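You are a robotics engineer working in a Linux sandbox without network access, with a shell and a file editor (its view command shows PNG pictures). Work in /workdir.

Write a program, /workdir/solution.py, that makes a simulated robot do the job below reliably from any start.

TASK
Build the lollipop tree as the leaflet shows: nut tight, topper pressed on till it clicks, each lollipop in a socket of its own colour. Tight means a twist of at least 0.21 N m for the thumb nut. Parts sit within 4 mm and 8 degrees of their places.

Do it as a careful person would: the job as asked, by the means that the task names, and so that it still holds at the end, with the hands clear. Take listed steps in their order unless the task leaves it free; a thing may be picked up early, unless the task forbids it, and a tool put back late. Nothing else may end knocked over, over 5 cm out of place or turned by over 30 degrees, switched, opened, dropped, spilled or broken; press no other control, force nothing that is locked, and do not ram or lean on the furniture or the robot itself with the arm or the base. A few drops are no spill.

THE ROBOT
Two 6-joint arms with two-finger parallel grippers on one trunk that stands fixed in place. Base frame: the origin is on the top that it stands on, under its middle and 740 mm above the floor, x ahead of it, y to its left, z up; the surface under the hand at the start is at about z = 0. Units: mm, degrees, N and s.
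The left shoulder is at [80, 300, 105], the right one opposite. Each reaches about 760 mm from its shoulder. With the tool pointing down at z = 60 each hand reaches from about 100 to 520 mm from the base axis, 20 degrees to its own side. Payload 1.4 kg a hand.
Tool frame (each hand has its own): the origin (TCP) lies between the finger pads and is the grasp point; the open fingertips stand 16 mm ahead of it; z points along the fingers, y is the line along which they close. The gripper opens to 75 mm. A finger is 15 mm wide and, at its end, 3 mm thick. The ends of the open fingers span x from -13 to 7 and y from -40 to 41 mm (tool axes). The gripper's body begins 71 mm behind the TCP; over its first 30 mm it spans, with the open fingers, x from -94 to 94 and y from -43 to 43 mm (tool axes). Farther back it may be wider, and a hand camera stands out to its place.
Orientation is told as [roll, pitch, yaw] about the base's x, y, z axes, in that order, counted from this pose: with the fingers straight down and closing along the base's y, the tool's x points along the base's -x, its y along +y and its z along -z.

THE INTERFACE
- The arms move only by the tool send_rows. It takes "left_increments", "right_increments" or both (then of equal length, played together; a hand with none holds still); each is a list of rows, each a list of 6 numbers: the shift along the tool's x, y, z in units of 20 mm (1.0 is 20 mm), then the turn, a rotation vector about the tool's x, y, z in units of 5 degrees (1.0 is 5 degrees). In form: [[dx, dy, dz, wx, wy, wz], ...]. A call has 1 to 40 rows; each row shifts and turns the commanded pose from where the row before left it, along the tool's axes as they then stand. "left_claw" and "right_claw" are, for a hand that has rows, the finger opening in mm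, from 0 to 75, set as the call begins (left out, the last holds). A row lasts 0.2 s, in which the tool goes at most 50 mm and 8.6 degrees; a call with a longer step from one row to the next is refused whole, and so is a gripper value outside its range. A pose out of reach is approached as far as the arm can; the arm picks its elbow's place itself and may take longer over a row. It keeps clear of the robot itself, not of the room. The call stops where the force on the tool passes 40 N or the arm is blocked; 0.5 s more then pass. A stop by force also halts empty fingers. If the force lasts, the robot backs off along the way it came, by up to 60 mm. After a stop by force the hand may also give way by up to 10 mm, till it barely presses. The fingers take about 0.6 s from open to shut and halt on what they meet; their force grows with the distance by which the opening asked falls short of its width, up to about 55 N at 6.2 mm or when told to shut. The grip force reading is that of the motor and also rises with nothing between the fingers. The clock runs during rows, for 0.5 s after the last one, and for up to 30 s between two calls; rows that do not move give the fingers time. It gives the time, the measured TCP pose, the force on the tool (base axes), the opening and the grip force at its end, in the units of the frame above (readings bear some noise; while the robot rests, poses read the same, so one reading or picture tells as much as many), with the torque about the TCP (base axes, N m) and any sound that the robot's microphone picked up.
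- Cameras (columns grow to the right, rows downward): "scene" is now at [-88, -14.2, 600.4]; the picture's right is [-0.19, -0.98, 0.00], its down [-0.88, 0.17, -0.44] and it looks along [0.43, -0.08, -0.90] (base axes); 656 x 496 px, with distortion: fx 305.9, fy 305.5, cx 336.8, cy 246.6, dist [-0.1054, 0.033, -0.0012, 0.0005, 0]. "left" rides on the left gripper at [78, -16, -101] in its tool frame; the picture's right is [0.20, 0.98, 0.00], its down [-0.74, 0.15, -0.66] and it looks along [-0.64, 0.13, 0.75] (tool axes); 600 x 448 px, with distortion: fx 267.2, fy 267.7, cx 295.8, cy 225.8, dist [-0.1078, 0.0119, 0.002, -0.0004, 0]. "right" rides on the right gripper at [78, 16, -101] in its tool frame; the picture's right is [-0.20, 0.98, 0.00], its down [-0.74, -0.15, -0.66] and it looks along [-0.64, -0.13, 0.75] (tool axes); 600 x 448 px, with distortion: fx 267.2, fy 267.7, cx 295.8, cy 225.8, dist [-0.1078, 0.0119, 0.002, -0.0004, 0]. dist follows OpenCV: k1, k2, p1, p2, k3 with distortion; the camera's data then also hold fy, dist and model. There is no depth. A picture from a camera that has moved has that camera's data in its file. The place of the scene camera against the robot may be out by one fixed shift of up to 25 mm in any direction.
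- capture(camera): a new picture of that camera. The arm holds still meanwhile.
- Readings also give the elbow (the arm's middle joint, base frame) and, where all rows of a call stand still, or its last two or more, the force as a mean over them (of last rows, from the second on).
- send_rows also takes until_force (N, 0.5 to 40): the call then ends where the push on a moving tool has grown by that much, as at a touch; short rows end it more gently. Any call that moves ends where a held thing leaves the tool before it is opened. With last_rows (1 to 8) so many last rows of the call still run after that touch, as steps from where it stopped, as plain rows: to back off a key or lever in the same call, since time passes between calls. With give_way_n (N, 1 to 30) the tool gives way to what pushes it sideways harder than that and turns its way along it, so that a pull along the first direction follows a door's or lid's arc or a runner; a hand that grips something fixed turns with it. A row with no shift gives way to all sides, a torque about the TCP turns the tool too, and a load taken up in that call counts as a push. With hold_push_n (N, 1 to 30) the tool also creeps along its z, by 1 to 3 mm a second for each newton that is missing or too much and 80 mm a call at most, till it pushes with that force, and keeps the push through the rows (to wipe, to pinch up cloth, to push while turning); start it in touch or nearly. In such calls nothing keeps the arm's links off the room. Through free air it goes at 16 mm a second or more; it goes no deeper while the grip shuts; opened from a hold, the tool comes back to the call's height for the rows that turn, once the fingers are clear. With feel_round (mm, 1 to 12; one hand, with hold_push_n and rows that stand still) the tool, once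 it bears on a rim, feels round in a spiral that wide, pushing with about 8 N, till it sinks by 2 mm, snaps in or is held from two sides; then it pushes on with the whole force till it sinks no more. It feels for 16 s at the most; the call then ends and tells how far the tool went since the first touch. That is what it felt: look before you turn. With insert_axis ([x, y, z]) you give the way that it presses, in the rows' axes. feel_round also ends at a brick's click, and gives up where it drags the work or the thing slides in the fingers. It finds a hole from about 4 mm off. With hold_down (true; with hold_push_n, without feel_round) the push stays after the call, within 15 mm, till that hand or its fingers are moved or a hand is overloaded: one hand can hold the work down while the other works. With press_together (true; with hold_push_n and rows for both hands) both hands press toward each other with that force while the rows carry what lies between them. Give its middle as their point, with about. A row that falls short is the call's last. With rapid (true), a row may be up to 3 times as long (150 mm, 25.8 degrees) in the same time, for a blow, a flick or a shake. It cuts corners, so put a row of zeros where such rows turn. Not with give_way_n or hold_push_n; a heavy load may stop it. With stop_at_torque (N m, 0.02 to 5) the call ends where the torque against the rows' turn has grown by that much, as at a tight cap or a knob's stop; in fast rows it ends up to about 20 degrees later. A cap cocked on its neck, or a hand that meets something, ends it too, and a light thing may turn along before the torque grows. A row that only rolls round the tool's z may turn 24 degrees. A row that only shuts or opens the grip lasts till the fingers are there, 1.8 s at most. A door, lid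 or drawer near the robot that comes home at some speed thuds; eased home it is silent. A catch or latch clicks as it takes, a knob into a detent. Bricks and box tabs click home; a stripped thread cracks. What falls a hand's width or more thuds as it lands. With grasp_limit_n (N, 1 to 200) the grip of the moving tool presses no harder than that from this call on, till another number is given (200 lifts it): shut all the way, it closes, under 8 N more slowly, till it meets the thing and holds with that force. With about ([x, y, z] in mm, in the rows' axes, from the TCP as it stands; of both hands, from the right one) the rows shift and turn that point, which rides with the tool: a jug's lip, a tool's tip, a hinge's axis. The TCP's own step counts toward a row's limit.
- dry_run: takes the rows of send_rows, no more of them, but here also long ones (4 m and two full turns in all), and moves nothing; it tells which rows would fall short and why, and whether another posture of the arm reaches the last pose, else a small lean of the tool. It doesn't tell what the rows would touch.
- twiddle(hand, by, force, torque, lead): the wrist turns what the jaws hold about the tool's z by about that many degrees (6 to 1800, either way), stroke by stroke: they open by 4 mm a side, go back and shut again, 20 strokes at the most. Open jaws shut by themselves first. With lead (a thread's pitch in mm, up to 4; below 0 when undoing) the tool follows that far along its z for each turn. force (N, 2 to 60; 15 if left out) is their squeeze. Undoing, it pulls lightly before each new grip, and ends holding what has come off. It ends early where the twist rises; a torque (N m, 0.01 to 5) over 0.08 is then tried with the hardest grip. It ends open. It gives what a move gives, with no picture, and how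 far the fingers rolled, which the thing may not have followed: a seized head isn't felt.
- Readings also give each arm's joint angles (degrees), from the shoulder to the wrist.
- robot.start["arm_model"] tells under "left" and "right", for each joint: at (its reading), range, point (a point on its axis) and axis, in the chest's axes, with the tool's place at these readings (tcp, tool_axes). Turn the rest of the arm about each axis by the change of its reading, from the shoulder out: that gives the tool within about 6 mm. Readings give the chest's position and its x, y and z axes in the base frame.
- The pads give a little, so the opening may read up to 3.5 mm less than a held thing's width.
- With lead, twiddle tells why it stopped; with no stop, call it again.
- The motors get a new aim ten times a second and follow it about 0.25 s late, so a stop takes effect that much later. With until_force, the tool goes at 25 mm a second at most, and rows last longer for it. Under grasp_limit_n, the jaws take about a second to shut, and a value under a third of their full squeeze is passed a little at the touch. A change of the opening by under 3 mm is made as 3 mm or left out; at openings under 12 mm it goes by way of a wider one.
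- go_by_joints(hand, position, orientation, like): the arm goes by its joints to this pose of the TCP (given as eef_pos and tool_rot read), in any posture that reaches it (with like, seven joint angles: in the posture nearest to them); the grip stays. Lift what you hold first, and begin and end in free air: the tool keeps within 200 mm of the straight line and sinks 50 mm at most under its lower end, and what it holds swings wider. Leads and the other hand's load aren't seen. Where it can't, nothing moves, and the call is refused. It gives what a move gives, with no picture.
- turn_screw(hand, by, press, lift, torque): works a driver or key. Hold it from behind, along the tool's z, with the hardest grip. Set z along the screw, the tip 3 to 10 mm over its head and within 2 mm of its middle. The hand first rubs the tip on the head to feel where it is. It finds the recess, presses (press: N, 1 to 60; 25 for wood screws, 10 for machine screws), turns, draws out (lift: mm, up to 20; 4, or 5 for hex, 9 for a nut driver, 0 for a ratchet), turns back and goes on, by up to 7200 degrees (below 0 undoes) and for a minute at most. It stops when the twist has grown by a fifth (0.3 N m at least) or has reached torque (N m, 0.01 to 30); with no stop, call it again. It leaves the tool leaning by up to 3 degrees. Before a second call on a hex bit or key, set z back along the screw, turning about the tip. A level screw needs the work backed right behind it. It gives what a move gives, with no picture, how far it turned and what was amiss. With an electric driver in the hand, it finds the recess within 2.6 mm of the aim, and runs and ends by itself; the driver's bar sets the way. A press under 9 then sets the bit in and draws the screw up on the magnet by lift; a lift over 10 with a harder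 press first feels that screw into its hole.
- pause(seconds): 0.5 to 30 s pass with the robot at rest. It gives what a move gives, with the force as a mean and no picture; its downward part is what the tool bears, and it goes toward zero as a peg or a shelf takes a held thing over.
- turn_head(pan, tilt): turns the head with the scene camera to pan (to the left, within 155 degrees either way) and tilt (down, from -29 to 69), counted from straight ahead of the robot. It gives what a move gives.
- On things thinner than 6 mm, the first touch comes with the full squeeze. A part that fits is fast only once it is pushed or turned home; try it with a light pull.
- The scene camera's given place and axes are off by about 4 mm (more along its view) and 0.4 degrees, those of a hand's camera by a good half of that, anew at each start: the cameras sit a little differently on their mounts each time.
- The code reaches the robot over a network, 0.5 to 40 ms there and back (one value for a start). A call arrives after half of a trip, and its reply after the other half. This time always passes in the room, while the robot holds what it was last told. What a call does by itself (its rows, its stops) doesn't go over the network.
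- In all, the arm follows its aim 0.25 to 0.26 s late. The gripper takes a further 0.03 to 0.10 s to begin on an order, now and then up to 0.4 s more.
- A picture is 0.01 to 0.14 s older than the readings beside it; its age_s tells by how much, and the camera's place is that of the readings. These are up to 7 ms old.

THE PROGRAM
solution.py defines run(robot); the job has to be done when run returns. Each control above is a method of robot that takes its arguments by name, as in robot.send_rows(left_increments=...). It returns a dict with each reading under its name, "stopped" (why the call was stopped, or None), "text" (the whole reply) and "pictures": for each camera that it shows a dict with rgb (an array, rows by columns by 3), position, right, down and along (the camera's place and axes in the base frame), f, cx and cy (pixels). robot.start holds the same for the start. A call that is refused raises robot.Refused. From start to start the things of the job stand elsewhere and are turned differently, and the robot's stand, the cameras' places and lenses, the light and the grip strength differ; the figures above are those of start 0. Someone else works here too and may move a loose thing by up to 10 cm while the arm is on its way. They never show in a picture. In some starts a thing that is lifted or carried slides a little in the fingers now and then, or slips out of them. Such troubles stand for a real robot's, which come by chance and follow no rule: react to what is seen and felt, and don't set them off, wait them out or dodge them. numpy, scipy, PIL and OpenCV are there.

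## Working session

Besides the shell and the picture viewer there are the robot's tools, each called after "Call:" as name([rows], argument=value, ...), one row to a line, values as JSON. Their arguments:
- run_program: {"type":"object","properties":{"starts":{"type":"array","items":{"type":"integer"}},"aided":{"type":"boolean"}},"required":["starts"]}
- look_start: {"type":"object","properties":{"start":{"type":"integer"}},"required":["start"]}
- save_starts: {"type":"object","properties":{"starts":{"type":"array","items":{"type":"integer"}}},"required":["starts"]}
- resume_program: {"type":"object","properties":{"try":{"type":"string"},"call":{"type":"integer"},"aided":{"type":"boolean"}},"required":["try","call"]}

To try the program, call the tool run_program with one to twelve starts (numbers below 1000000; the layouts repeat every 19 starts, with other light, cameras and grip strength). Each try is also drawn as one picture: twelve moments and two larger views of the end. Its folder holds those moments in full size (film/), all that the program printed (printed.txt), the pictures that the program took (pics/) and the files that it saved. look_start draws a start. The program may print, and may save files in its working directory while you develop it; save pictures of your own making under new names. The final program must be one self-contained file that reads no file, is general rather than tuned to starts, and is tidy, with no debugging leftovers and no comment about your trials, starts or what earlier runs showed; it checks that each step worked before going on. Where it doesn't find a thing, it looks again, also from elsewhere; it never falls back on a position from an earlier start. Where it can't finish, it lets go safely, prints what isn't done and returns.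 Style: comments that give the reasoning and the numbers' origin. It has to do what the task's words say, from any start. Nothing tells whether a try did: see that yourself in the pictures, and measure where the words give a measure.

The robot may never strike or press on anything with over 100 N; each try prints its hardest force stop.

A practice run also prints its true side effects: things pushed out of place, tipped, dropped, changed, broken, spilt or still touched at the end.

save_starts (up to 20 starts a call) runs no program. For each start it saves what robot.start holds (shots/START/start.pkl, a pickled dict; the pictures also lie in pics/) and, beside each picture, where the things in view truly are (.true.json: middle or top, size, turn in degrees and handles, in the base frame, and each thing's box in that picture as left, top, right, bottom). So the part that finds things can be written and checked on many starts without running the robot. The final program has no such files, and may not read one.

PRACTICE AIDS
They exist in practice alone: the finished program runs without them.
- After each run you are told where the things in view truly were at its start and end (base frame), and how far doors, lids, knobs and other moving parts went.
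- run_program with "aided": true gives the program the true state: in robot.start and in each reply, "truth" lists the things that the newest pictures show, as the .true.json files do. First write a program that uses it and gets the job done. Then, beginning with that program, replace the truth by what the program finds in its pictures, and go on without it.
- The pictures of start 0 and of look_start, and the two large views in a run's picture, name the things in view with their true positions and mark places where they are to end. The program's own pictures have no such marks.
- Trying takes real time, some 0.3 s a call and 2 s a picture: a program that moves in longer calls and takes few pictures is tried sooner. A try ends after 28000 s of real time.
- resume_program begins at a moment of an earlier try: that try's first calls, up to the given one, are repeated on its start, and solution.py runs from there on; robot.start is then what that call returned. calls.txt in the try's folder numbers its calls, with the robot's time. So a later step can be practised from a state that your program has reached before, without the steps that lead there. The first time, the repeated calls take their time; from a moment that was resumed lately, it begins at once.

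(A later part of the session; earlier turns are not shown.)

```bash
cd /workdir; sed -n 14,30p src/30_arm.py; cat src/40_camera.py src/50_parts.py src/60_fitting.py
```

```text
# About how far the hand goes (mm) for one degree of each joint.
LEVERS = np.array([8.0, 8, 7, 4.5, 3.5, 2.2])
# N m for each radian by which a joint is kept from its aim, as its readings show when it presses.
STIFFNESS = np.array([80.0, 80, 80, 10, 10, 10])


def spare(q, caution=1.0):
    """Degrees left before the nearest joint limit; -99 where there is no such posture.

    The elbow and the swing stay further from their ends, and the wrist 90 mm off the base's axis:
    near those, two joints do the same, and the controller might pick another posture than the one meant.
    """
    left = np.minimum(q - JOINT_LOW, JOINT_HIGH - q) - caution * np.array([0, 0, 11, 0, 10, 0])
    out = chain(q * [0, 1, 1, 1, 1, 1], 1)[4][..., 0, 3] - arm_foot(1)[0]
    return np.where(out > 90, left.min(-1), -99.0)



# ----------------------------------------------------------------------------------------------
# Cameras
# ----------------------------------------------------------------------------------------------

class Lens:
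    """A camera's optics, with OpenCV's distortion. Points are in the camera's frame."""

    def __init__(self, picture):
        self.focus = np.array([picture["f"], picture["fy"]])
        self.middle = np.array([picture["cx"], picture["cy"]])
        self.dist = np.array(picture["dist"], float)
        self.size = np.array(picture["rgb"].shape[1::-1])

    def pixels(self, points):
        depth = points[..., 2]
        x, y = points[..., 0] / np.maximum(depth, 1e-3), points[..., 1] / np.maximum(depth, 1e-3)
        k1, k2, p1, p2, _ = self.dist
        rr = x * x + y * y
        radial = 1 + (k1 + k2 * np.minimum(rr, 3)) * np.minimum(rr, 3)  # the formula folds back outside the picture
        bent = np.stack([x * radial + 2 * p1 * x * y + p2 * (rr + 2 * x * x),
                         y * radial + p1 * (rr + 2 * y * y) + 2 * p2 * x * y], -1)
        return np.where((depth > 1)[..., None], np.clip(bent * self.focus + self.middle, -9e3, 9e3), -9e3)

    def rays(self, pixels):
        flat = ((np.asarray(pixels, float) - self.middle) / self.focus).reshape(-1, 1, 2)
        flat = cv2.undistortPointsIter(flat, np.eye(3), self.dist, None, None, (cv2.TERM_CRITERIA_COUNT, 20, 0))
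        return unit(np.c_[flat[:, 0], np.ones(len(flat))]).reshape(np.shape(pixels)[:-1] + (3,))


def sample(image, pixels, smooth=True):
    """The image's values at any array of pixels; zero outside it."""
    flat = pixels.reshape(-1, 2).astype(np.float32)
    padded = np.r_[flat, np.zeros((-len(flat) % 1024 or 1024, 2), np.float32)].reshape(-1, 1024, 2)
    values = cv2.remap(image, padded, None, cv2.INTER_LINEAR if smooth else cv2.INTER_NEAREST)
    return values.reshape((-1,) + image.shape[2:])[:len(flat)].reshape(pixels.shape[:-1] + image.shape[2:])


def unhidden(lens, mount, opening, pad):
    """The part of a hand camera's picture that the hand itself leaves free."""
    fingers = [[(x, s * (opening / 2 + y), z) for z, back, thick in rows for x in (back, 6.5) for y in (0, thick)]
               for s in (-1, 1) for rows in zip(FINGER, FINGER[1:])]
    body = [(x, y, z) for x in (-94, -40, 8) for y in np.linspace(-52, 52, 5) for z in (-58, -95)]
    hidden = np.zeros(lens.size[::-1], np.uint8)
    for piece in fingers + [body]:
        cv2.fillConvexPoly(hidden, cv2.convexHull(lens.pixels(carry(inverse(mount), piece)).round().astype(np.int32)), 1)
    return 1 - cv2.dilate(hidden, cv2.getStructuringElement(cv2.MORPH_ELLIPSE, (2 * pad + 1,) * 2))


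class View:
    """A picture and where its camera stood. Its owner is an arm or the head; the given arms may be in its way."""

    def __init__(self, picture, owner, arms):
        self.rgb, self.lens, self.owner = picture["rgb"], Lens(picture), owner
        self.links = [arm.links() for arm in arms]
        self.given = frame(picture["position"], picture["along"], picture["right"])
        self.on_hand = isinstance(owner, Arm)
        if self.on_hand:
            self.q, self.opening = owner.q + owner.hang(owner.q), owner.opening
            self.given = inverse(owner.read) @ self.given
        self.correct()

    def correct(self):
        """Places the camera by what is known of its errors by now."""
        self.pose = self.mount = mounted(self.given, self.owner.mount)
        self.free = np.ones(self.rgb.shape[:2], np.uint8)
        if self.on_hand:
            self.tool = self.owner.stand @ forward(self.q + self.owner.zeros, self.owner.side)
            self.pose = self.tool @ self.mount
            # 5 mm of unknown mount move the fingers' image by 14 px.
            self.free = unhidden(self.lens, self.mount, self.opening, 16 if self.owner.doubt else 3)
        self.free[:2] = self.free[-2:] = self.free[:, :2] = self.free[:, -2:] = 0

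    @property
    def eye(self):
        return self.pose[:3, 3]

    def pixels(self, points):
        return self.lens.pixels((points - self.eye) @ self.pose[:3, :3])

    def rays(self, pixels):
        return self.lens.rays(pixels) @ self.pose[:3, :3].T

    def scale(self, point):
        """Pixels to the millimetre at a point."""
        return self.lens.focus[0] / norm(point - self.eye)

    def sees(self, points):
        return sample(self.free, self.pixels(np.asarray(points, float)), False) > 0

    def colours(self, points):
        return sample(self.rgb, self.pixels(points)).astype(np.float32)


class Head:
    """The head with the scene camera."""

    name = "scene"

    def __init__(self, robot, arms):
        self.robot, self.arms, self.mount = robot, arms, np.zeros(6)

    def look(self, pan):
        self.robot.turn_head(pan=float(pan), tilt=55)  # at this tilt the table's whole depth is in the picture
        return View(self.robot.capture(camera="scene")["pictures"]["scene"], self, self.arms)


def snap(arm):
    arm.last_view = View(arm.robot.capture(camera=arm.name)["pictures"][arm.name], arm, [arm])
    return arm.last_view


def mounted(given, error):
    return shift(error[:3]) @ given @ pose_of(np.r_[0, 0, 0, error[3:]])


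# ----------------------------------------------------------------------------------------------
# The kit. Sizes (mm) were measured in calibrated pictures of the parts.
# ----------------------------------------------------------------------------------------------

STALKED, RINGS = ("lollipop", "topper"), ("short sleeve", "long sleeve", "nut")
HEIGHTS = {"base": 22, "short sleeve": 22, "large tier": 15.5, "long sleeve": 45.5, "small tier": 15.5, "nut": 13.5}
CHAMFER, SHOULDER, STUD_TOP = 112, 119.5, 150.5  # heights on the post
STACK_TOP = sum(HEIGHTS.values()) - HEIGHTS["nut"]
THREAD_TOP, PITCH = 128, 1.25  # over its thread the stud is plain, and the nut slides
TOPPER_DEPTH = 8.5  # how far it goes onto the stud
SOCKET_LENGTH, SOCKET_DEPTH = 25, 21
RACK_TOP, RACK_CELL = 25, 48  # a rack has a hole in the middle of each square of this size


def lollipop(colour):
    """Head, twist of the wrapper, stick. Its origin is the head's middle; z runs down the stick."""
    solids = [ball((0, 0, 0), 12.6, colour), rod(12 * Z, 22.3 * Z, 2.5, colour, 5.3), rod(22.3 * Z, 77.2 * Z, 1.9, "white")]
    return Thing("lollipop", solids, colour=colour, name=colour + " lollipop")


def topper():
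    """Ball, stem and foot, with axes like a lollipop's."""
    solids = [ball((0, 0, 0), 19.5, "pink"), rod(19 * Z, 36 * Z, 4.8, "white"), rod(36 * Z, 41 * Z, 4.8, "white", 8),
              rod(41 * Z, 52.3 * Z, 8, "white", 12.6)]
    return Thing("topper", solids, colour="pink")


def sleeve(kind):
    return Thing(kind, [rod(0 * Z, HEIGHTS[kind] * Z, 14, "red")], colour="red")


def nut():
    return Thing("nut", [rod(0 * Z, HEIGHTS["nut"] * Z, 15.9, "brass")], colour="brass")


def tier(kind):
    """Hub, disc and sockets, which lean out by 16 degrees. The hole's long side lies along x."""
    radius, colours = (82, ("red", "yellow") * 4) if kind == "large tier" else (52, ("green", "purple", "orange") * 2)
    solids = [rod(3.5 * Z, HEIGHTS[kind] * Z, 13.5), rod(0 * Z, 3.5 * Z, radius, "white")]
    for k, colour in enumerate(colours):
        place = turn(2, 360 * k / len(colours)) @ shift((radius - 12, 0, 3.5)) @ turn(1, 16)
        solids.append(rod(*carry(place, [0 * Z, SOCKET_LENGTH * Z]), 5.9, colour))
    return Thing(kind, solids, colour="white")


def base():
    """Disc, its rise, the post (which mirrors the disc, so has no outline), its chamfer and the stud."""
    chamfer = block(shift(Z * (CHAMFER + SHOULDER) / 2), (16, 10, SHOULDER - CHAMFER), "steel")
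    chamfer.corners[chamfer.corners[:, 2] > CHAMFER + 1, 0] *= 9 / 16
    solids = [rod(0 * Z, 11 * Z, 74.6, "red"), rod(11 * Z, HEIGHTS["base"] * Z, 70, None, 14),
              block(shift(Z * CHAMFER / 2), (16, 10, CHAMFER)), chamfer, rod(SHOULDER * Z, STUD_TOP * Z, 3.9)]
    return Thing("base", solids, colour="red")


def rack(length):
    return Thing("rack", [block(shift(RACK_TOP / 2 * Z), (length, 90, RACK_TOP), "pine")], colour="pine", name=f"{length} mm rack")


def leaflet():
    """The sheet, from its lower edge, and the wedge behind it."""
    solids = [block(turn(1, 22.4) @ shift((2, 0, 146)), (4, 420, 292), "white"), block(shift((90, 0, 60)), (80, 420, 120))]
    return Thing("leaflet", solids, colour="white")


def length_of(thing):
    """From the ball's middle to the other end."""
    return thing.solids[-1].pose[2, 3] + thing.solids[-1].half[2]


def middle_of(thing):
    """The middle of the solid by which it is taken."""
    return (thing.pose @ thing.solids[0].pose)[:3, 3]


def end_of(thing):
    """The middle of the end that goes into or onto its place."""
    return thing.place + thing.axis * (length_of(thing) if thing.kind in STALKED else 0)


def width_of(thing, part=0):
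    return 2 * thing.solids[part].extent[0]


# ----------------------------------------------------------------------------------------------
# Laying a thing's shape over pictures
# ----------------------------------------------------------------------------------------------

# Each colour as a stretch in the plane of log(red / green) and log(green / blue), from its look in
# glare to its look in shade, and half the stretch's width. Lights and cameras shift it by 0.06.
COLOURS = {"red": ((0.65, 0.02), (1.6, 0.3), 0.24), "orange": ((0.68, 0.7), (0.72, 1.6), 0.2),
           "yellow": ((0.15, 0.85), (0.2, 1.9), 0.2), "brass": ((0.26, 0.9), (0.42, 1.7), 0.24),
           "green": ((-0.45, 0.55), (-0.8, 1.05), 0.24), "purple": ((0.25, -0.35), (0.6, -0.9), 0.2),
           "pink": ((0.5, -0.24), (0.85, -0.26), 0.18), "wood": ((0.16, 0.18), (0.34, 0.42), 0.12),
           "white": ((0.0, 0.0), (0.06, 0.1), 0.17), "pine": ((0.26, 0.42), (0.45, 0.65), 0.13)}


def tint(rgb):
    logs = np.log(rgb.astype(np.float32) + 6)  # the 6 keeps the grain of dark pixels from counting as colour
    return logs[..., 0] - logs[..., 1], logs[..., 1] - logs[..., 2]


def likeness(tints, colour):
    """From 0 to 1, how well tints match a colour."""
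    (a, b), (far_a, far_b), width = COLOURS[colour]
    a, b, da, db = tints[0] - a, tints[1] - b, far_a - a, far_b - b
    along = np.clip((a * da + b * db) / (da * da + db * db), 0, 1)
    return np.clip(2 - 1.5 * np.hypot(a - along * da, b - along * db) / width, 0, 1)


def contrast(inside, outside, colour):
    """From 0 to 1, how much two colours look like the two sides of the edge of a thing of this colour."""
    if colour == "steel":  # it has any look but that of the red base behind it
        return contrast(outside, inside, "red")
    own = likeness(tint(inside), colour)
    if colour in ("white", "pine"):  # pale things differ from the table more in brightness than in tint
        channel = 2 if colour == "white" else 1
        return own * np.clip(np.log((inside[..., channel] + 6) / (outside[..., channel] + 6)) / 0.3, 0, 1)
    return np.clip(own - likeness(tint(outside), colour), 0, 1)


def outline(solid, eye, spacing):
    """Points on a solid's outline as seen from the eye, with outward directions; in the thing's frame."""
    middle = solid.pose[:3, 3]
    ahead, distance = unit(middle - eye), norm(middle - eye)
    across = np.array(square_to(ahead))
    if solid.corners is None:
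        n = max(12, int(2 * np.pi * solid.skin / spacing))
        out, lean = ring(1, 0, n)[:, :2] @ across, solid.skin / distance
        return middle + solid.skin * (out * np.sqrt(1 - lean**2) - ahead * lean), out
    rays = solid.corners - eye
    flat = rays @ across.T / np.maximum(rays @ ahead, 1)[:, None] * distance
    hull = cv2.convexHull(flat.astype(np.float32), returnPoints=False)[:, 0]
    hull = np.r_[hull, hull[0]]
    length = np.r_[0, np.cumsum(norm(np.diff(flat[hull], axis=0)))]
    n = int(np.clip(length[-1] / spacing, 12, 70))
    where = np.interp((np.arange(n) + 0.5) / n * length[-1], length, np.arange(len(hull)))
    a, b = solid.corners[hull[where.astype(int)]], solid.corners[hull[where.astype(int) + 1]]
    points = a + (b - a) * (where % 1)[:, None]
    out = unit(np.cross(b - a, points - eye))
    return points, out * np.sign(np.sum(out * (points - middle), 1))[:, None]


def hidden(points, view, things):
    """For each point, whether one of the things stands between it and the camera.

    The camera's own hand is in view.free, and the trunk's padded shape is too generous to tell by.
    """
    rays = view.eye - points
    steps = np.r_[1.5:20:2.5, 20:70:5, 70:norm(rays).max():9]
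    way = points[:, None] + unit(rays)[:, None] * np.minimum(steps, norm(rays)[:, None])[..., None]
    low, high, covered = way.min((0, 1)), way.max((0, 1)), np.zeros(len(points), bool)
    for thing in [*things, *view.links]:
        a, b = thing.bounds()
        if thing.name not in (view.owner.name, "trunk") and (a < high).all() and (b > low).all():
            near = np.nonzero(((way > a) & (way < b)).all(-1))
            covered[near[0][thing.distance(way[near]) < -0.2]] = True
    return covered


class Edges:
    """A thing's outline in one view, and where the picture shows an edge near each point of it."""

    def __init__(self, thing, view, reach, others):
        self.view, eye = view, carry(inverse(thing.pose), [view.eye])[0]
        scale = view.scale(thing.place)
        pieces = [(k, *outline(solid, eye, max(1.5, 2.5 / scale))) for k, solid in enumerate(thing.solids) if solid.colour]
        solid = np.concatenate([np.full(len(points), k) for k, points, _ in pieces])
        points, out = (np.concatenate([piece[k] for piece in pieces]) for k in (1, 2))
        placed, beside = carry(thing.pose, points), carry(thing.pose, points + 0.5 * out)
        shown = view.sees(placed)
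        if shown.any():
            shown[shown] = ~hidden(beside[shown], view, [thing, *others])
        self.solid, self.points = solid[shown], points[shown]
        pixels = view.pixels(placed[shown])
        tangent = unit(view.pixels(placed + np.cross(beside - placed, unit(placed - view.eye)))[shown] - pixels)
        self.normal = tangent[:, ::-1] * [1, -1]
        self.normal *= np.sign(np.sum(self.normal * (view.pixels(beside[shown]) - pixels), 1))[:, None]
        self.pixels, self.strength = pixels, np.zeros(len(pixels))
        if len(pixels):
            self.search(thing, max(1.5, reach * scale), scale)

    def search(self, thing, reach, scale):
        """Colours are read every half pixel across the outline, and compared 2 px to either side."""
        n = int(np.ceil(2 * reach))
        offsets = np.arange(-n - 4, n + 5) / 2
        across = self.pixels[:, None] + self.normal[:, None] * offsets[:, None]
        rgb, free = sample(self.view.rgb, across).astype(np.float32), sample(self.view.free, across, False)
        inside, outside, score = rgb[:, :-8].copy(), rgb[:, 8:], np.zeros((len(rgb), 2 * n + 1))
        for k in np.unique(self.solid):
            solid, mine = thing.solids[k], self.solid == k
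            if solid.corners is not None and solid.radius and solid.radius * scale < 2.5:
                inside[mine] = rgb[mine, 2:-6]  # a thin rod is narrower than that
            score[mine] = contrast(inside[mine], outside[mine], solid.colour)
        # The edge lies where the colour changes fastest from the inner one to the outer one.
        slope = np.sum((rgb[:, 3:-5] - rgb[:, 5:-3]) * unit(inside - outside), -1)
        score *= free[:, :-8] * free[:, 8:]
        best = (score * np.sqrt(np.maximum(slope, 0)) / (1 + (offsets[4:-4] / reach) ** 2 / 2)).argmax(1)
        rows = np.arange(len(rgb))
        way = unit(inside[rows, best] - outside[rows, best])
        near = best[:, None] + np.arange(1, 8)
        drop = np.maximum(-np.diff(np.sum(rgb[rows[:, None], near] * way[:, None], -1)), 0) ** 2 + 1e-6
        found = np.sum(drop * (offsets[near[:, :-1]] + 0.25), 1) / drop.sum(1)
        self.pixels = self.pixels + self.normal * found[:, None]
        self.strength = score[rows, best] * np.clip(slope[rows, best] / 6, 0, 1)

    def misses(self, pose):
        return np.sum((self.view.pixels(carry(pose, self.points)) - self.pixels) * self.normal, 1)


class Fit:
    """The pose at which a thing's outline best meets the edges in some views.

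    spread tells how far the present pose may be out: mm along and degrees about the given axes,
    through the thing's origin. share is, for each solid, the part of its visible outline that was
    found, and count the number of outline points that it rests on.
    """

    def __init__(self, thing, views, spread, reaches=(5, 2.5, 1.2), others=(), axes=np.eye(4)):
        about = shift(thing.place) @ frame(np.zeros(3), axes[:3, 2], axes[:3, 0])
        rest, spread, x = inverse(about) @ thing.pose, np.array(spread, float), np.zeros(6)

        def posed(x):
            return about @ pose_of(x * spread) @ rest

        for reach in reaches:
            edges = [Edges(thing.at(posed(x)), view, reach, others) for view in views]

            def misses(x):
                pose = posed(x)
                return np.concatenate([np.zeros(0)] + [e.misses(pose) for e in edges])

            strength = np.concatenate([np.zeros(0)] + [e.strength for e in edges])
            # Neighbouring points share their errors, so a view counts as 25 of them at the most.
            weight = np.concatenate([np.zeros(0)] + [e.strength * min(1, 5 / np.sqrt(e.strength.sum() + 1)) for e in edges])
            wide = np.concatenate([np.zeros(0)] + [np.full(len(e.points), reach * e.view.scale(thing.place)) for e in edges])
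            for narrowing in (0.6, 0.35, 0.2):
                tolerance = np.maximum(0.5, wide * narrowing)
                trust = weight / tolerance / np.sqrt(1 + (misses(x) / tolerance) ** 2)
                x, covariance = least_squares(lambda x: np.r_[trust * misses(x), x], x, 1)
        self.pose, self.doubt = posed(x), np.sqrt(np.diag(covariance)) * spread
        solid = np.concatenate([np.zeros(0, int)] + [e.solid for e in edges])
        self.count = np.bincount(solid, minlength=len(thing.solids))
        met = (strength > 0.3) & (np.abs(misses(x)) < np.maximum(1.0, 0.6 * wide))
        self.share = np.bincount(solid, met, len(thing.solids)) / np.maximum(self.count, 1)
        self.quality, self.edges = met.sum() / max(len(met), 1), edges
```

```bash
cd /workdir; cat src/65_finding.py
```

```text
# ----------------------------------------------------------------------------------------------
# Finding things
# ----------------------------------------------------------------------------------------------

CELL = 4.0
# Cells over all that the arms can reach, and somewhat more.
GRID = np.stack(np.meshgrid(np.arange(-200, 900, CELL), np.arange(-1000, 1000, CELL), [0.0], indexing="ij"), -1)[:, :, 0]

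# How far a first guess may be out (see Fit), for a thing that rests on the table and for any other.
RESTING, LOOSE = (6, 6, 0.3, 0.2, 0.2, 6), (6, 6, 6, 6, 6, 6)


def table_colour(view):
    """The median colour of the table's wood in a view."""
    rgb = view.rgb[::6, ::6][view.free[::6, ::6] > 0]
    wood = rgb[(likeness(tint(rgb), "wood") > 0.5) & (rgb[:, 0] > 45)]
    return np.median(wood if len(wood) > 50 else rgb, 0)


def stands_out(rgb, tints, colour, table):
    """From 0 to 1, how much pixels look like this colour rather than like the table."""
    if colour == "white":  # twice the wood's blue in the same light, and a third more in a shadow
        return likeness(tints, colour) * np.clip(np.log((rgb[..., 2] + 6) / (table[2] + 6)) / 0.25 - 1, 0, 1)
    if colour == "pine":  # yellower than the table by 0.2, and lighter
        yellower = np.clip((tints[1] - tint(table)[1]) / 0.1 - 0.4, 0, 1)
        return yellower * (tints[0] > 0.15) * (tints[1] < 0.75) * np.clip(rgb[..., 1] / table[1] * 3 - 2.2, 0, 1)
    return likeness(tints, colour)


def from_above(views, colours, z):
    """For each colour a map of the cells at this height: the share of the views that show it there."""
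    points, weights = (GRID + Z * z).astype(np.float32), np.full(GRID.shape[:2], 0.02, np.float32)
    maps = np.zeros((len(colours),) + GRID.shape[:2], np.float32)
    for view in views:
        rays = points - view.eye.astype(np.float32)
        pixels = view.lens.pixels(rays @ view.pose[:3, :3].astype(np.float32))
        shown = sample(view.free, pixels, False) > 0
        weight = unit(rays[shown])[:, 2] ** 2  # a flat view is easily blocked
        rgb = sample(view.rgb, pixels[shown]).astype(np.float32)
        tints, table = tint(rgb), table_colour(view)
        weights[shown] += weight
        for colour, share in zip(colours, maps):
            share[shown] += weight * stands_out(rgb, tints, colour, table)
    return maps / weights


def stencil(half, radius, yaw=0.0, rim=12.0):
    """A filter that answers 1 to a rounded rectangle with nothing of its colour in a rim round it."""
    n = int((norm(half) + radius + rim) / CELL) + 1
    cells = np.stack(np.meshgrid(*[np.arange(-n, n + 1) * CELL] * 2, [0.0], indexing="ij"), -1)[:, :, 0]
    out = Solid(turn(2, yaw), (*half, 1e4), radius, 0, None).distance(cells)
    inside, round_it = out < 0, (out > CELL) & (out < CELL + rim)
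    return (inside / inside.sum() - round_it / round_it.sum()).astype(np.float32)


def best_place(shares, half, radius=0.0, yaws=(0,), rim=12.0, allowed=True):
    """The score and pose at which a map looks most like a rounded rectangle."""
    best = (-1.0, None)
    for yaw in yaws:
        scores = cv2.filter2D(shares, -1, stencil(half, radius, yaw, rim), borderType=cv2.BORDER_CONSTANT) * allowed
        cell = np.unravel_index(scores.argmax(), scores.shape)
        if scores[cell] > best[0]:
            best = (scores[cell], shift(GRID[cell]) @ turn(2, yaw))
    return best


def nearest_views(views, point, most=6):
    shown = [view for view in views if view.sees(point)]
    return sorted(shown, key=lambda view: -view.scale(point) * np.sqrt(max(unit(view.eye - point)[2], 0)))[:most]


def turn_by_sockets(tier, views, most):
    """The tier turned about its axis, by so many degrees at most, till its sockets' colours match the pictures."""
    yaws = np.arange(-most, most, 2.0)
    scores = np.zeros(len(yaws))
    for socket, view in product(tier.solids[2:], views):
        middles = carry(tier.pose @ turn(2, yaws), [socket.pose[:3, 3]])[:, 0]
        scores += likeness(tint(view.colours(middles)), socket.colour)
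    return tier.at(tier.pose @ turn(2, yaws[ndimage.gaussian_filter1d(scores, 2, mode="wrap").argmax()]))


def sphere_of_directions(n):
    k = np.arange(n) + 0.5
    z = 1 - 2 * k / n
    return heading(k * 137.508) * np.sqrt(1 - z * z)[:, None] + Z * z[:, None]


DIRECTIONS = sphere_of_directions(7000)  # 2.4 degrees apart: 3 mm at a stick's end


def stick_scores(thing, views, directions):
    """How well a white stick (or the topper's stem and foot) shows along each direction from the ball."""
    last = thing.solids[-1]
    along = np.linspace(26, length_of(thing) - 4, 8)
    scores = np.zeros(len(directions))
    for view in views:
        size = 2 * int((last.radius + 4) * view.scale(thing.place)) + 3
        blue = np.log(view.rgb[..., 2].astype(np.float32) + 6)
        ridge = cv2.morphologyEx(blue, cv2.MORPH_TOPHAT, np.ones((size, size), np.uint8))
        white = np.clip(ridge / 0.5, 0, 1) * likeness(tint(view.rgb), "white") * view.free
        points = thing.place + directions[:, None] * along[:, None]
        # Seen end on, a stick would be no more than the ball's own band or glint.
        clear = norm(np.cross(points - thing.place, unit(thing.place - view.eye))) > thing.solids[0].skin + 2
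        scores += (sample(white.astype(np.float32), view.pixels(points)) * clear).mean(1)
        if thing.kind == "lollipop":
            scores += 0.3 * likeness(tint(view.colours(thing.place + 20 * directions)), thing.colour)
    return scores / len(views)


def laid_flat(thing):
    """The pose in which a thing would rest on the table, with its place and heading as they are."""
    if thing.kind in RINGS and abs(thing.axis[2]) < 0.7:
        return shift([*thing.place[:2], width_of(thing) / 2]) @ turn(2, bearing(thing.axis)) @ turn(1, 90)
    if thing.kind not in STALKED:
        return shift(thing.place * [1, 1, 0]) @ turn(2, bearing(thing.pose[:3, 0]))
    # It lies on the band round its ball, which stands 0.5 mm proud, and on its other end.
    last, height = thing.solids[-1], thing.solids[0].skin + 0.5
    dip = np.degrees(np.arcsin((height - last.radius - last.flare) / length_of(thing)))
    return shift([*thing.place[:2], height]) @ turn(2, bearing(thing.axis)) @ turn(1, 90 + dip)


def rests(thing):
    flat = laid_flat(thing)
    return abs(flat[2, 3] - thing.place[2]) < 4 and angle(flat[:3, 2], thing.axis) < 5


def borne(thing, others):
    """Whether the table or another thing bears it. Parts of larger things may pass for one that hangs in the air."""
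    if rests(thing) or (thing.kind in STALKED and abs(thing.place[2] - width_of(thing) / 2) < 4):
        return True
    balls, bearers = load_balls(thing), [other for other in others if other.kind not in ("leaflet", "wall")]
    return Obstacles(bearers).gap(balls[None, :, :3], balls[:, 3])[0] < 4


def surest(found):
    return max(found, key=lambda one: one[0])


def fit_stalked(thing, views, others):
    """How sure, and in what pose, the views show a lollipop or the topper whose ball's place is roughly known."""
    radius = thing.solids[0].skin
    low = thing.place[2] < radius + 7
    alone = Thing("ball", thing.solids[:1], shift([*thing.place[:2], radius + 0.5]) if low else thing.pose)
    fit = Fit(alone, views, (6, 6, 1 if low else 12, 1, 1, 1), (6, 2), others)
    if fit.quality < 0.1:
        return 0.0, fit.pose
    thing = thing.at(fit.pose)
    tip = thing.place[2] + DIRECTIONS[:, 2] * length_of(thing) - thing.solids[-1].extent[0] * (thing.place[2] < 40)
    possible = (tip > -4) & (tip < thing.place[2] + 40)  # not through the table, nor steeply up
    axis = DIRECTIONS[possible][(stick_scores(thing, views, DIRECTIONS[possible]) + 0.05 * (tip[possible] < 3)).argmax()]
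    # The white band halves the ball, and the half that was found may be either.
    fits = [refit(thing.at(frame(thing.place + axis * along * radius, axis, square_to(axis)[0])), views, others, (3.5, 1.5))
            for along in (0, -0.7, 0.7)]
    found = [(belief(thing, fit), fit.pose) for fit in fits]
    if thing.place[2] > 45 and surest(found)[0] < 0.6:  # on a white tier, only its band tells where the stalk is
        axis = DIRECTIONS[band_scores(thing, views, others, DIRECTIONS).argmax()]
        found += [fit_stalk(thing.at(frame(thing.place, way * axis, square_to(axis)[0])), views[:4], others) for way in (-1, 1)]
    return surest([(sure - 0.4 * (not borne(thing.at(pose), others)), pose) for sure, pose in found])


def fit_ring(thing, middle, views, others):
    """The same for a sleeve or the nut whose middle is roughly known: standing, or else lying or leaning any way."""
    def posed(axis):
        return thing.at(frame(middle - axis * HEIGHTS[thing.kind] / 2, axis, square_to(axis)[0]))

    def fit_from(axis, views):
        if middle[2] < max(25, HEIGHTS[thing.kind]) and axis[2] in (0, 1):
            return refit(thing.at(laid_flat(posed(axis))), views, others, (8, 3, 1.2))
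        return refit(thing.at(Fit(posed(axis), views, (6, 6, 10, 20, 20, 20), (9, 5), others).pose), views, others, (3, 1.2))

    def judged(fit):
        return belief(thing, fit) - 0.4 * (not borne(thing.at(fit.pose), others)), fit.pose

    upright = judged(fit_from(Z, views))
    if upright[0] > 0.7:
        return upright
    axes = [*heading(np.arange(0, 180, 30)), *unit(heading(np.arange(0, 360, 60)) + Z)]
    best = max([fit_from(axis, views[:3]) for axis in axes], key=lambda fit: fit.quality)
    sure, pose = judged(refit(thing.at(best.pose), views, others))
    return surest([upright, (sure - 0.15, pose)])  # with all that freedom, a shape fits something more easily


def band_scores(thing, views, others, directions):
    """From 0 to 1, how well the white band round the ball lies square to each direction."""
    radius, sums, total = thing.solids[0].skin, 0, 20.0
    for view in views:
        normals = DIRECTIONS[::6][DIRECTIONS[::6] @ unit(view.eye - thing.place) > 0.3]
        points = thing.place + radius * normals
        shown = view.sees(points) & ~hidden(points, view, others)
        pale = 1 - likeness(tint(view.colours(points[shown])), thing.colour)
        band = np.clip((0.21 - np.abs(directions @ normals[shown].T)) / 0.1 + 0.5, 0, 1)  # it is 0.42 radii wide
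        sums, total = sums + band @ pale, total + band.sum(1)
    return sums / total


def side_scores(thing, view, others, swings, width):
    """How well the stalk shows if it is swung about the line of sight by each of these angles, and at how many points.

    It is even along its length and has edges, of any kind, on both sides; they are read this far to
    either side. Its upper end may lie up to 2 mm beside the ball's middle, which isn't known better.
    """
    along = np.linspace(thing.solids[0].skin + 3, length_of(thing) - 1, 24)[:, None]
    distances = np.array([solid.distance(Z * along + 30 * X) for solid in thing.solids[1:]])
    radius, white = 30 - distances.min(0)[:, None], np.array([solid.colour == "white" for solid in thing.solids[1:]])[distances.argmin(0)]
    shown, sight = ~hidden(thing.place + thing.axis * along, view, others), unit(thing.place - view.eye)
    axes = Rotation.from_rotvec(sight * swings[:, None], degrees=True).apply(thing.axis)[:, None]
    across, beside = unit(np.cross(sight, axes)), np.arange(-2, 3.0)[:, None]
    middles = thing.place + axes * along + across * (1 - along / length_of(thing)) * beside[..., None, None]
    sides = [np.clip(norm(np.log((view.colours(middles + side * across * (radius - width)) + 6)
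                                 / (view.colours(middles + side * across * (radius + width)) + 6))) / 0.3, 0, 1)
             for side in (-1, 1)]
    rgb = view.colours(middles)
    even = 1 / (1 + (norm(np.diff(np.log(rgb + 6), axis=-2, prepend=np.log(rgb[..., :1, :] + 6))) / 0.3) ** 2)
    pale = np.clip(2 - np.hypot(tint(rgb)[0] - 0.08, tint(rgb)[1] - 0.14) / 0.25, 0, 1)  # the table tints it
    look = np.where(white, even * pale, likeness(tint(rgb), thing.colour))
    scores = ((np.minimum(*sides) + np.mean(sides, 0)) / 2 * look * shown * view.sees(middles)).sum(-1)
    return (scores - 0.3 * beside**2).max(0), (shown & view.sees(thing.place + thing.axis * along)).sum()


def fit_stalk(thing, views, others, grip=0 * Y):
    """How sure, and in what pose, the views show a lollipop or the topper whose ball is known to a few millimetres.

    On the tree a white stalk shows against white, lighter or darker. So the ball is placed by its
    colour, and the stalk is then swung about it till both its sides lie on edges. The band is too
    coarse to measure by, but keeps the stalk off the edges of other things. What the views leave
    open stays as it was known; in a hand, the stalk hardly swings toward the line of the grip.
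    """
    loose = 3 if len(views) > 1 else 1.5  # one view tells the ball's distance badly
    fit = Fit(Thing("ball", thing.solids[:1], thing.pose), views, (loose, loose, loose, 1, 1, 1), (6, 2.5, 1.2), others)
    thing, known, best_band = thing.at(shift(fit.pose[:3, 3] - thing.place) @ thing.pose), thing.axis, 0
    for step, n, width in ((2.0, 40, 1.2), (0.8, 12, 1.2), (0.2, 9, 0.6)):  # degrees, steps to either side, mm
        turns = step * (np.indices((2 * n + 1,) * 2).reshape(2, -1).T - n) @ np.array(square_to(thing.axis))
        directions, sides, points = Rotation.from_rotvec(turns, degrees=True).apply(thing.axis), 0, 0
        for view in views:
            flat = np.cross(unit(thing.place - view.eye), np.r_[[thing.axis], directions])
            swings = angle(flat[0], flat[1:]) * np.sign(directions @ flat[0])
            tried = np.linspace(swings.min(), swings.max(), 6 * n + 1)
            scores, count = side_scores(thing, view, others, tried, width)
            sides, points = sides + np.interp(swings, tried, ndimage.maximum_filter1d(scores, 3 if step > 1 else 1)), points + count
        bands = band_scores(thing, views, others, directions)
        best_band = max(best_band, bands.max())
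        evidence = sides + 60 * np.minimum(bands - best_band + 0.04, 0)  # counted in points of the stalk
        scores = (evidence - 0.8 * np.log1p((angle(directions, known) / 2) ** 2)
                  - np.log1p(((directions - known) @ grip / 0.04) ** 2))
        weights = np.maximum(scores - scores.max() + 0.5, 0) * (angle(directions, directions[scores.argmax()]) < 2)
        thing.pose = frame(thing.place, weights @ directions, thing.pose[:3, 0])
    return min(fit.quality / 0.7, 1.3 * evidence[scores.argmax()] / max(points, 12)), thing.pose


def refit(thing, views, others, reaches=(5, 2.5, 1.2)):
    """Fits a thing from near its pose, held to the table if it rests on that."""
    if not rests(thing):
        fit = Fit(thing, views, (4, 4, 2, 3, 3, 5), reaches, others)
        if not rests(thing.at(fit.pose)):
            return fit
        thing = thing.at(fit.pose)
    return Fit(thing.at(laid_flat(thing)), views, RESTING, reaches, others)


def belief(thing, fit):
    """From 0 to 1. A ball alone doesn't make a lollipop, nor a white disc a tier."""
    if fit.count.sum() < 12:
        return 0.0
    if thing.kind in STALKED:
        # The white band takes a fifth of the ball's outline. A few points alone match many things.
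        shown = min(1, fit.count[0] / 20) * min(1, fit.count[-1] / 12)
        return np.sqrt(min(1, fit.share[0] / 0.8) * fit.share[-1] * shown)
    if "tier" in thing.kind:
        return np.average(fit.share[2:], weights=fit.count[2:] + 1e-3)
    return fit.quality


def turn_by_hole(tier, views):
    """The large tier's sockets repeat every 90 degrees; the dark slot in its hub tells which turn is the true one."""
    spots = carry(tier.pose, heading(np.arange(0, 360, 90)) * 6.5 + HEIGHTS[tier.kind] * Z)  # the slot is 16 by 10
    light = sum(np.log(view.colours(spots) + 6).sum(1) * view.scale(tier.place) ** 2 for view in views if view.sees(spots).all())
    return tier.at(tier.pose @ turn(2, 90 * (tier.kind == "large tier" and np.sum(light * np.array([1, -1, 1, -1])) > 0)))


def spot_large(thing, views, known, allowed):
    """How well the base, a tier, a rack or the leaflet shows from above, and its pose there.

    A thing that has a pose is sought at that height, and turned about as it was.
    """
    was = np.eye(4) if thing.pose is None else shift(-thing.place * [1, 1, 0]) @ thing.pose
    solid = next(solid for solid in thing.solids if solid.colour)
    for other in known:
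        if other.kind in ("base", "large tier", "small tier", "rack"):
            allowed = allowed & (norm((GRID - other.place)[..., :2]) > 70)
    if thing.kind == "leaflet":
        # Its front edge is the line where white begins; further back its image spreads out.
        white = from_above(views, ["white"], 0)[0]
        rising = np.maximum(white - np.roll(ndimage.maximum_filter1d(white, 3, axis=0), 4, axis=0), 0)
        score, pose = best_place(rising, (6, solid.half[1]), yaws=range(-20, 21, 2), allowed=allowed)
        return score, pose @ shift((-5, 0, 0))
    shares = from_above(views, [thing.colour], was[2, 3] + 2 * solid.half[2])[0]
    yaws = range(0, 180, 6) if thing.kind == "rack" else [0]
    score, pose = best_place(shares, solid.half[:2], solid.radius, yaws, allowed=allowed)
    return score, pose @ was


def find_large(thing, views, known, allowed):
    """Looks for the base, a tier, a rack or the leaflet; gives it posed, or None."""
    score, pose = spot_large(thing, views, known, allowed)
    if score < 0.2:
        return None
    most, thing = 90 if thing.pose is None else 44, thing.at(pose)
    views = nearest_views(views, thing.place + 10 * Z, 8)
    if "tier" in thing.kind:
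        thing = turn_by_sockets(thing, views, most)
    fit = refit(thing, views, known, (8, 4, 2))
    if "tier" in thing.kind and belief(thing, fit) < 0.5:  # it may have fallen onto something
        tilts = [shift(12 * Z) @ mounted_about(thing.pose, np.r_[0, 0, 0, 14 * heading(a)]) for a in range(0, 360, 90)]
        fits = [Fit(turn_by_sockets(thing.at(pose), views, most), views, (12, 12, 12, 12, 12, 6), (14, 8, 4, 2), known) for pose in tilts]
        fit = max(fit, *fits, key=lambda one: belief(thing, one) + 0.1 * (one is fit))
    if belief(thing, fit) > 0.3:
        return thing.at(fit.pose)
    return thing if score > 0.3 else None  # before the cameras are calibrated, only the map agrees


def find_small(wanted, views, known, allowed):
    """Looks for lollipops, sleeves, the nut and the topper; gives those found, the surest first."""
    # Such a thing lies on the table, leans on a rack or stands in one, or has fallen onto a tier.
    heights = [13, 38, 60, 84] + [122, 145] * any(thing.kind == "small tier" and thing.place[2] > 50 for thing in known)
    colours = sorted({"yellow" if thing.colour == "brass" else thing.colour for thing in wanted})
    leads = []
    for z in heights:
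        for colour, shares in zip(colours, from_above(views, colours, z)):
            scores = cv2.filter2D(shares, -1, stencil((0, 0), 18 if colour == "pink" else 12.5, rim=8)) * allowed
            peaks = (scores > 0.22) & (scores == ndimage.maximum_filter(scores, 5))
            leads += [(score, colour, point + Z * z) for score, point in zip(scores[peaks], GRID[peaks])]
    found = []
    for score, colour, point in sorted(leads, key=lambda lead: -lead[0] - 0.15 * (lead[2][2] < 20)):
        others = known + [thing for _, thing in found]
        near = nearest_views([view for view in views if view.sees(point) and not hidden(
            point + 25 * unit(view.eye - point)[None], view, others)[0]], point)
        # Colour that known things of that colour account for is no lead.
        alike = [Thing("", solids, thing.pose) for thing in others
                 for solids in [[s for s in thing.solids if s.colour == colour or s.colour == "brass" == thing.colour]] if solids]
        rays = [point + unit(point - view.eye) * np.arange(-110, 111, 5.0)[:, None] for view in near]
        if not near or np.mean([any(thing.distance(ray).min() < 4 for thing in alike) for ray in rays]) > 0.6:
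            continue
        guesses = []
        choice = {t.name: t for t in wanted if t.colour == colour or (t.colour, colour) == ("brass", "yellow")}
        for thing in sorted(choice.values(), key=lambda thing: thing.kind in RINGS):
            if thing.kind in STALKED:
                guesses.append((*fit_stalked(thing.at(shift(point)), near, others), thing))
                if 0.15 < guesses[-1][0] < 0.6 and point[2] < 20:  # it may have rolled between the pictures
                    sure, pose = fit_stalked(thing.at(shift(point)), near[:1], others)
                    guesses += [(sure, pose, thing)] * int(sure > 0.75 and rests(thing.at(pose)))
            elif all(guess[0] < 0.8 for guess in guesses):
                guesses.append((*fit_ring(thing, point, near, others), thing))
        guesses = [(sure, thing.at(pose)) for sure, pose, thing in guesses if sure > 0.45 and all(
            other.distance(middle_of(thing.at(pose))) > (-6 if other.kind == "trunk" else 3) for other in others if other.kind != "rack")]
        if guesses:
            found.append(surest(guesses))
    return sorted(found, key=lambda guess: -guess[0])
```

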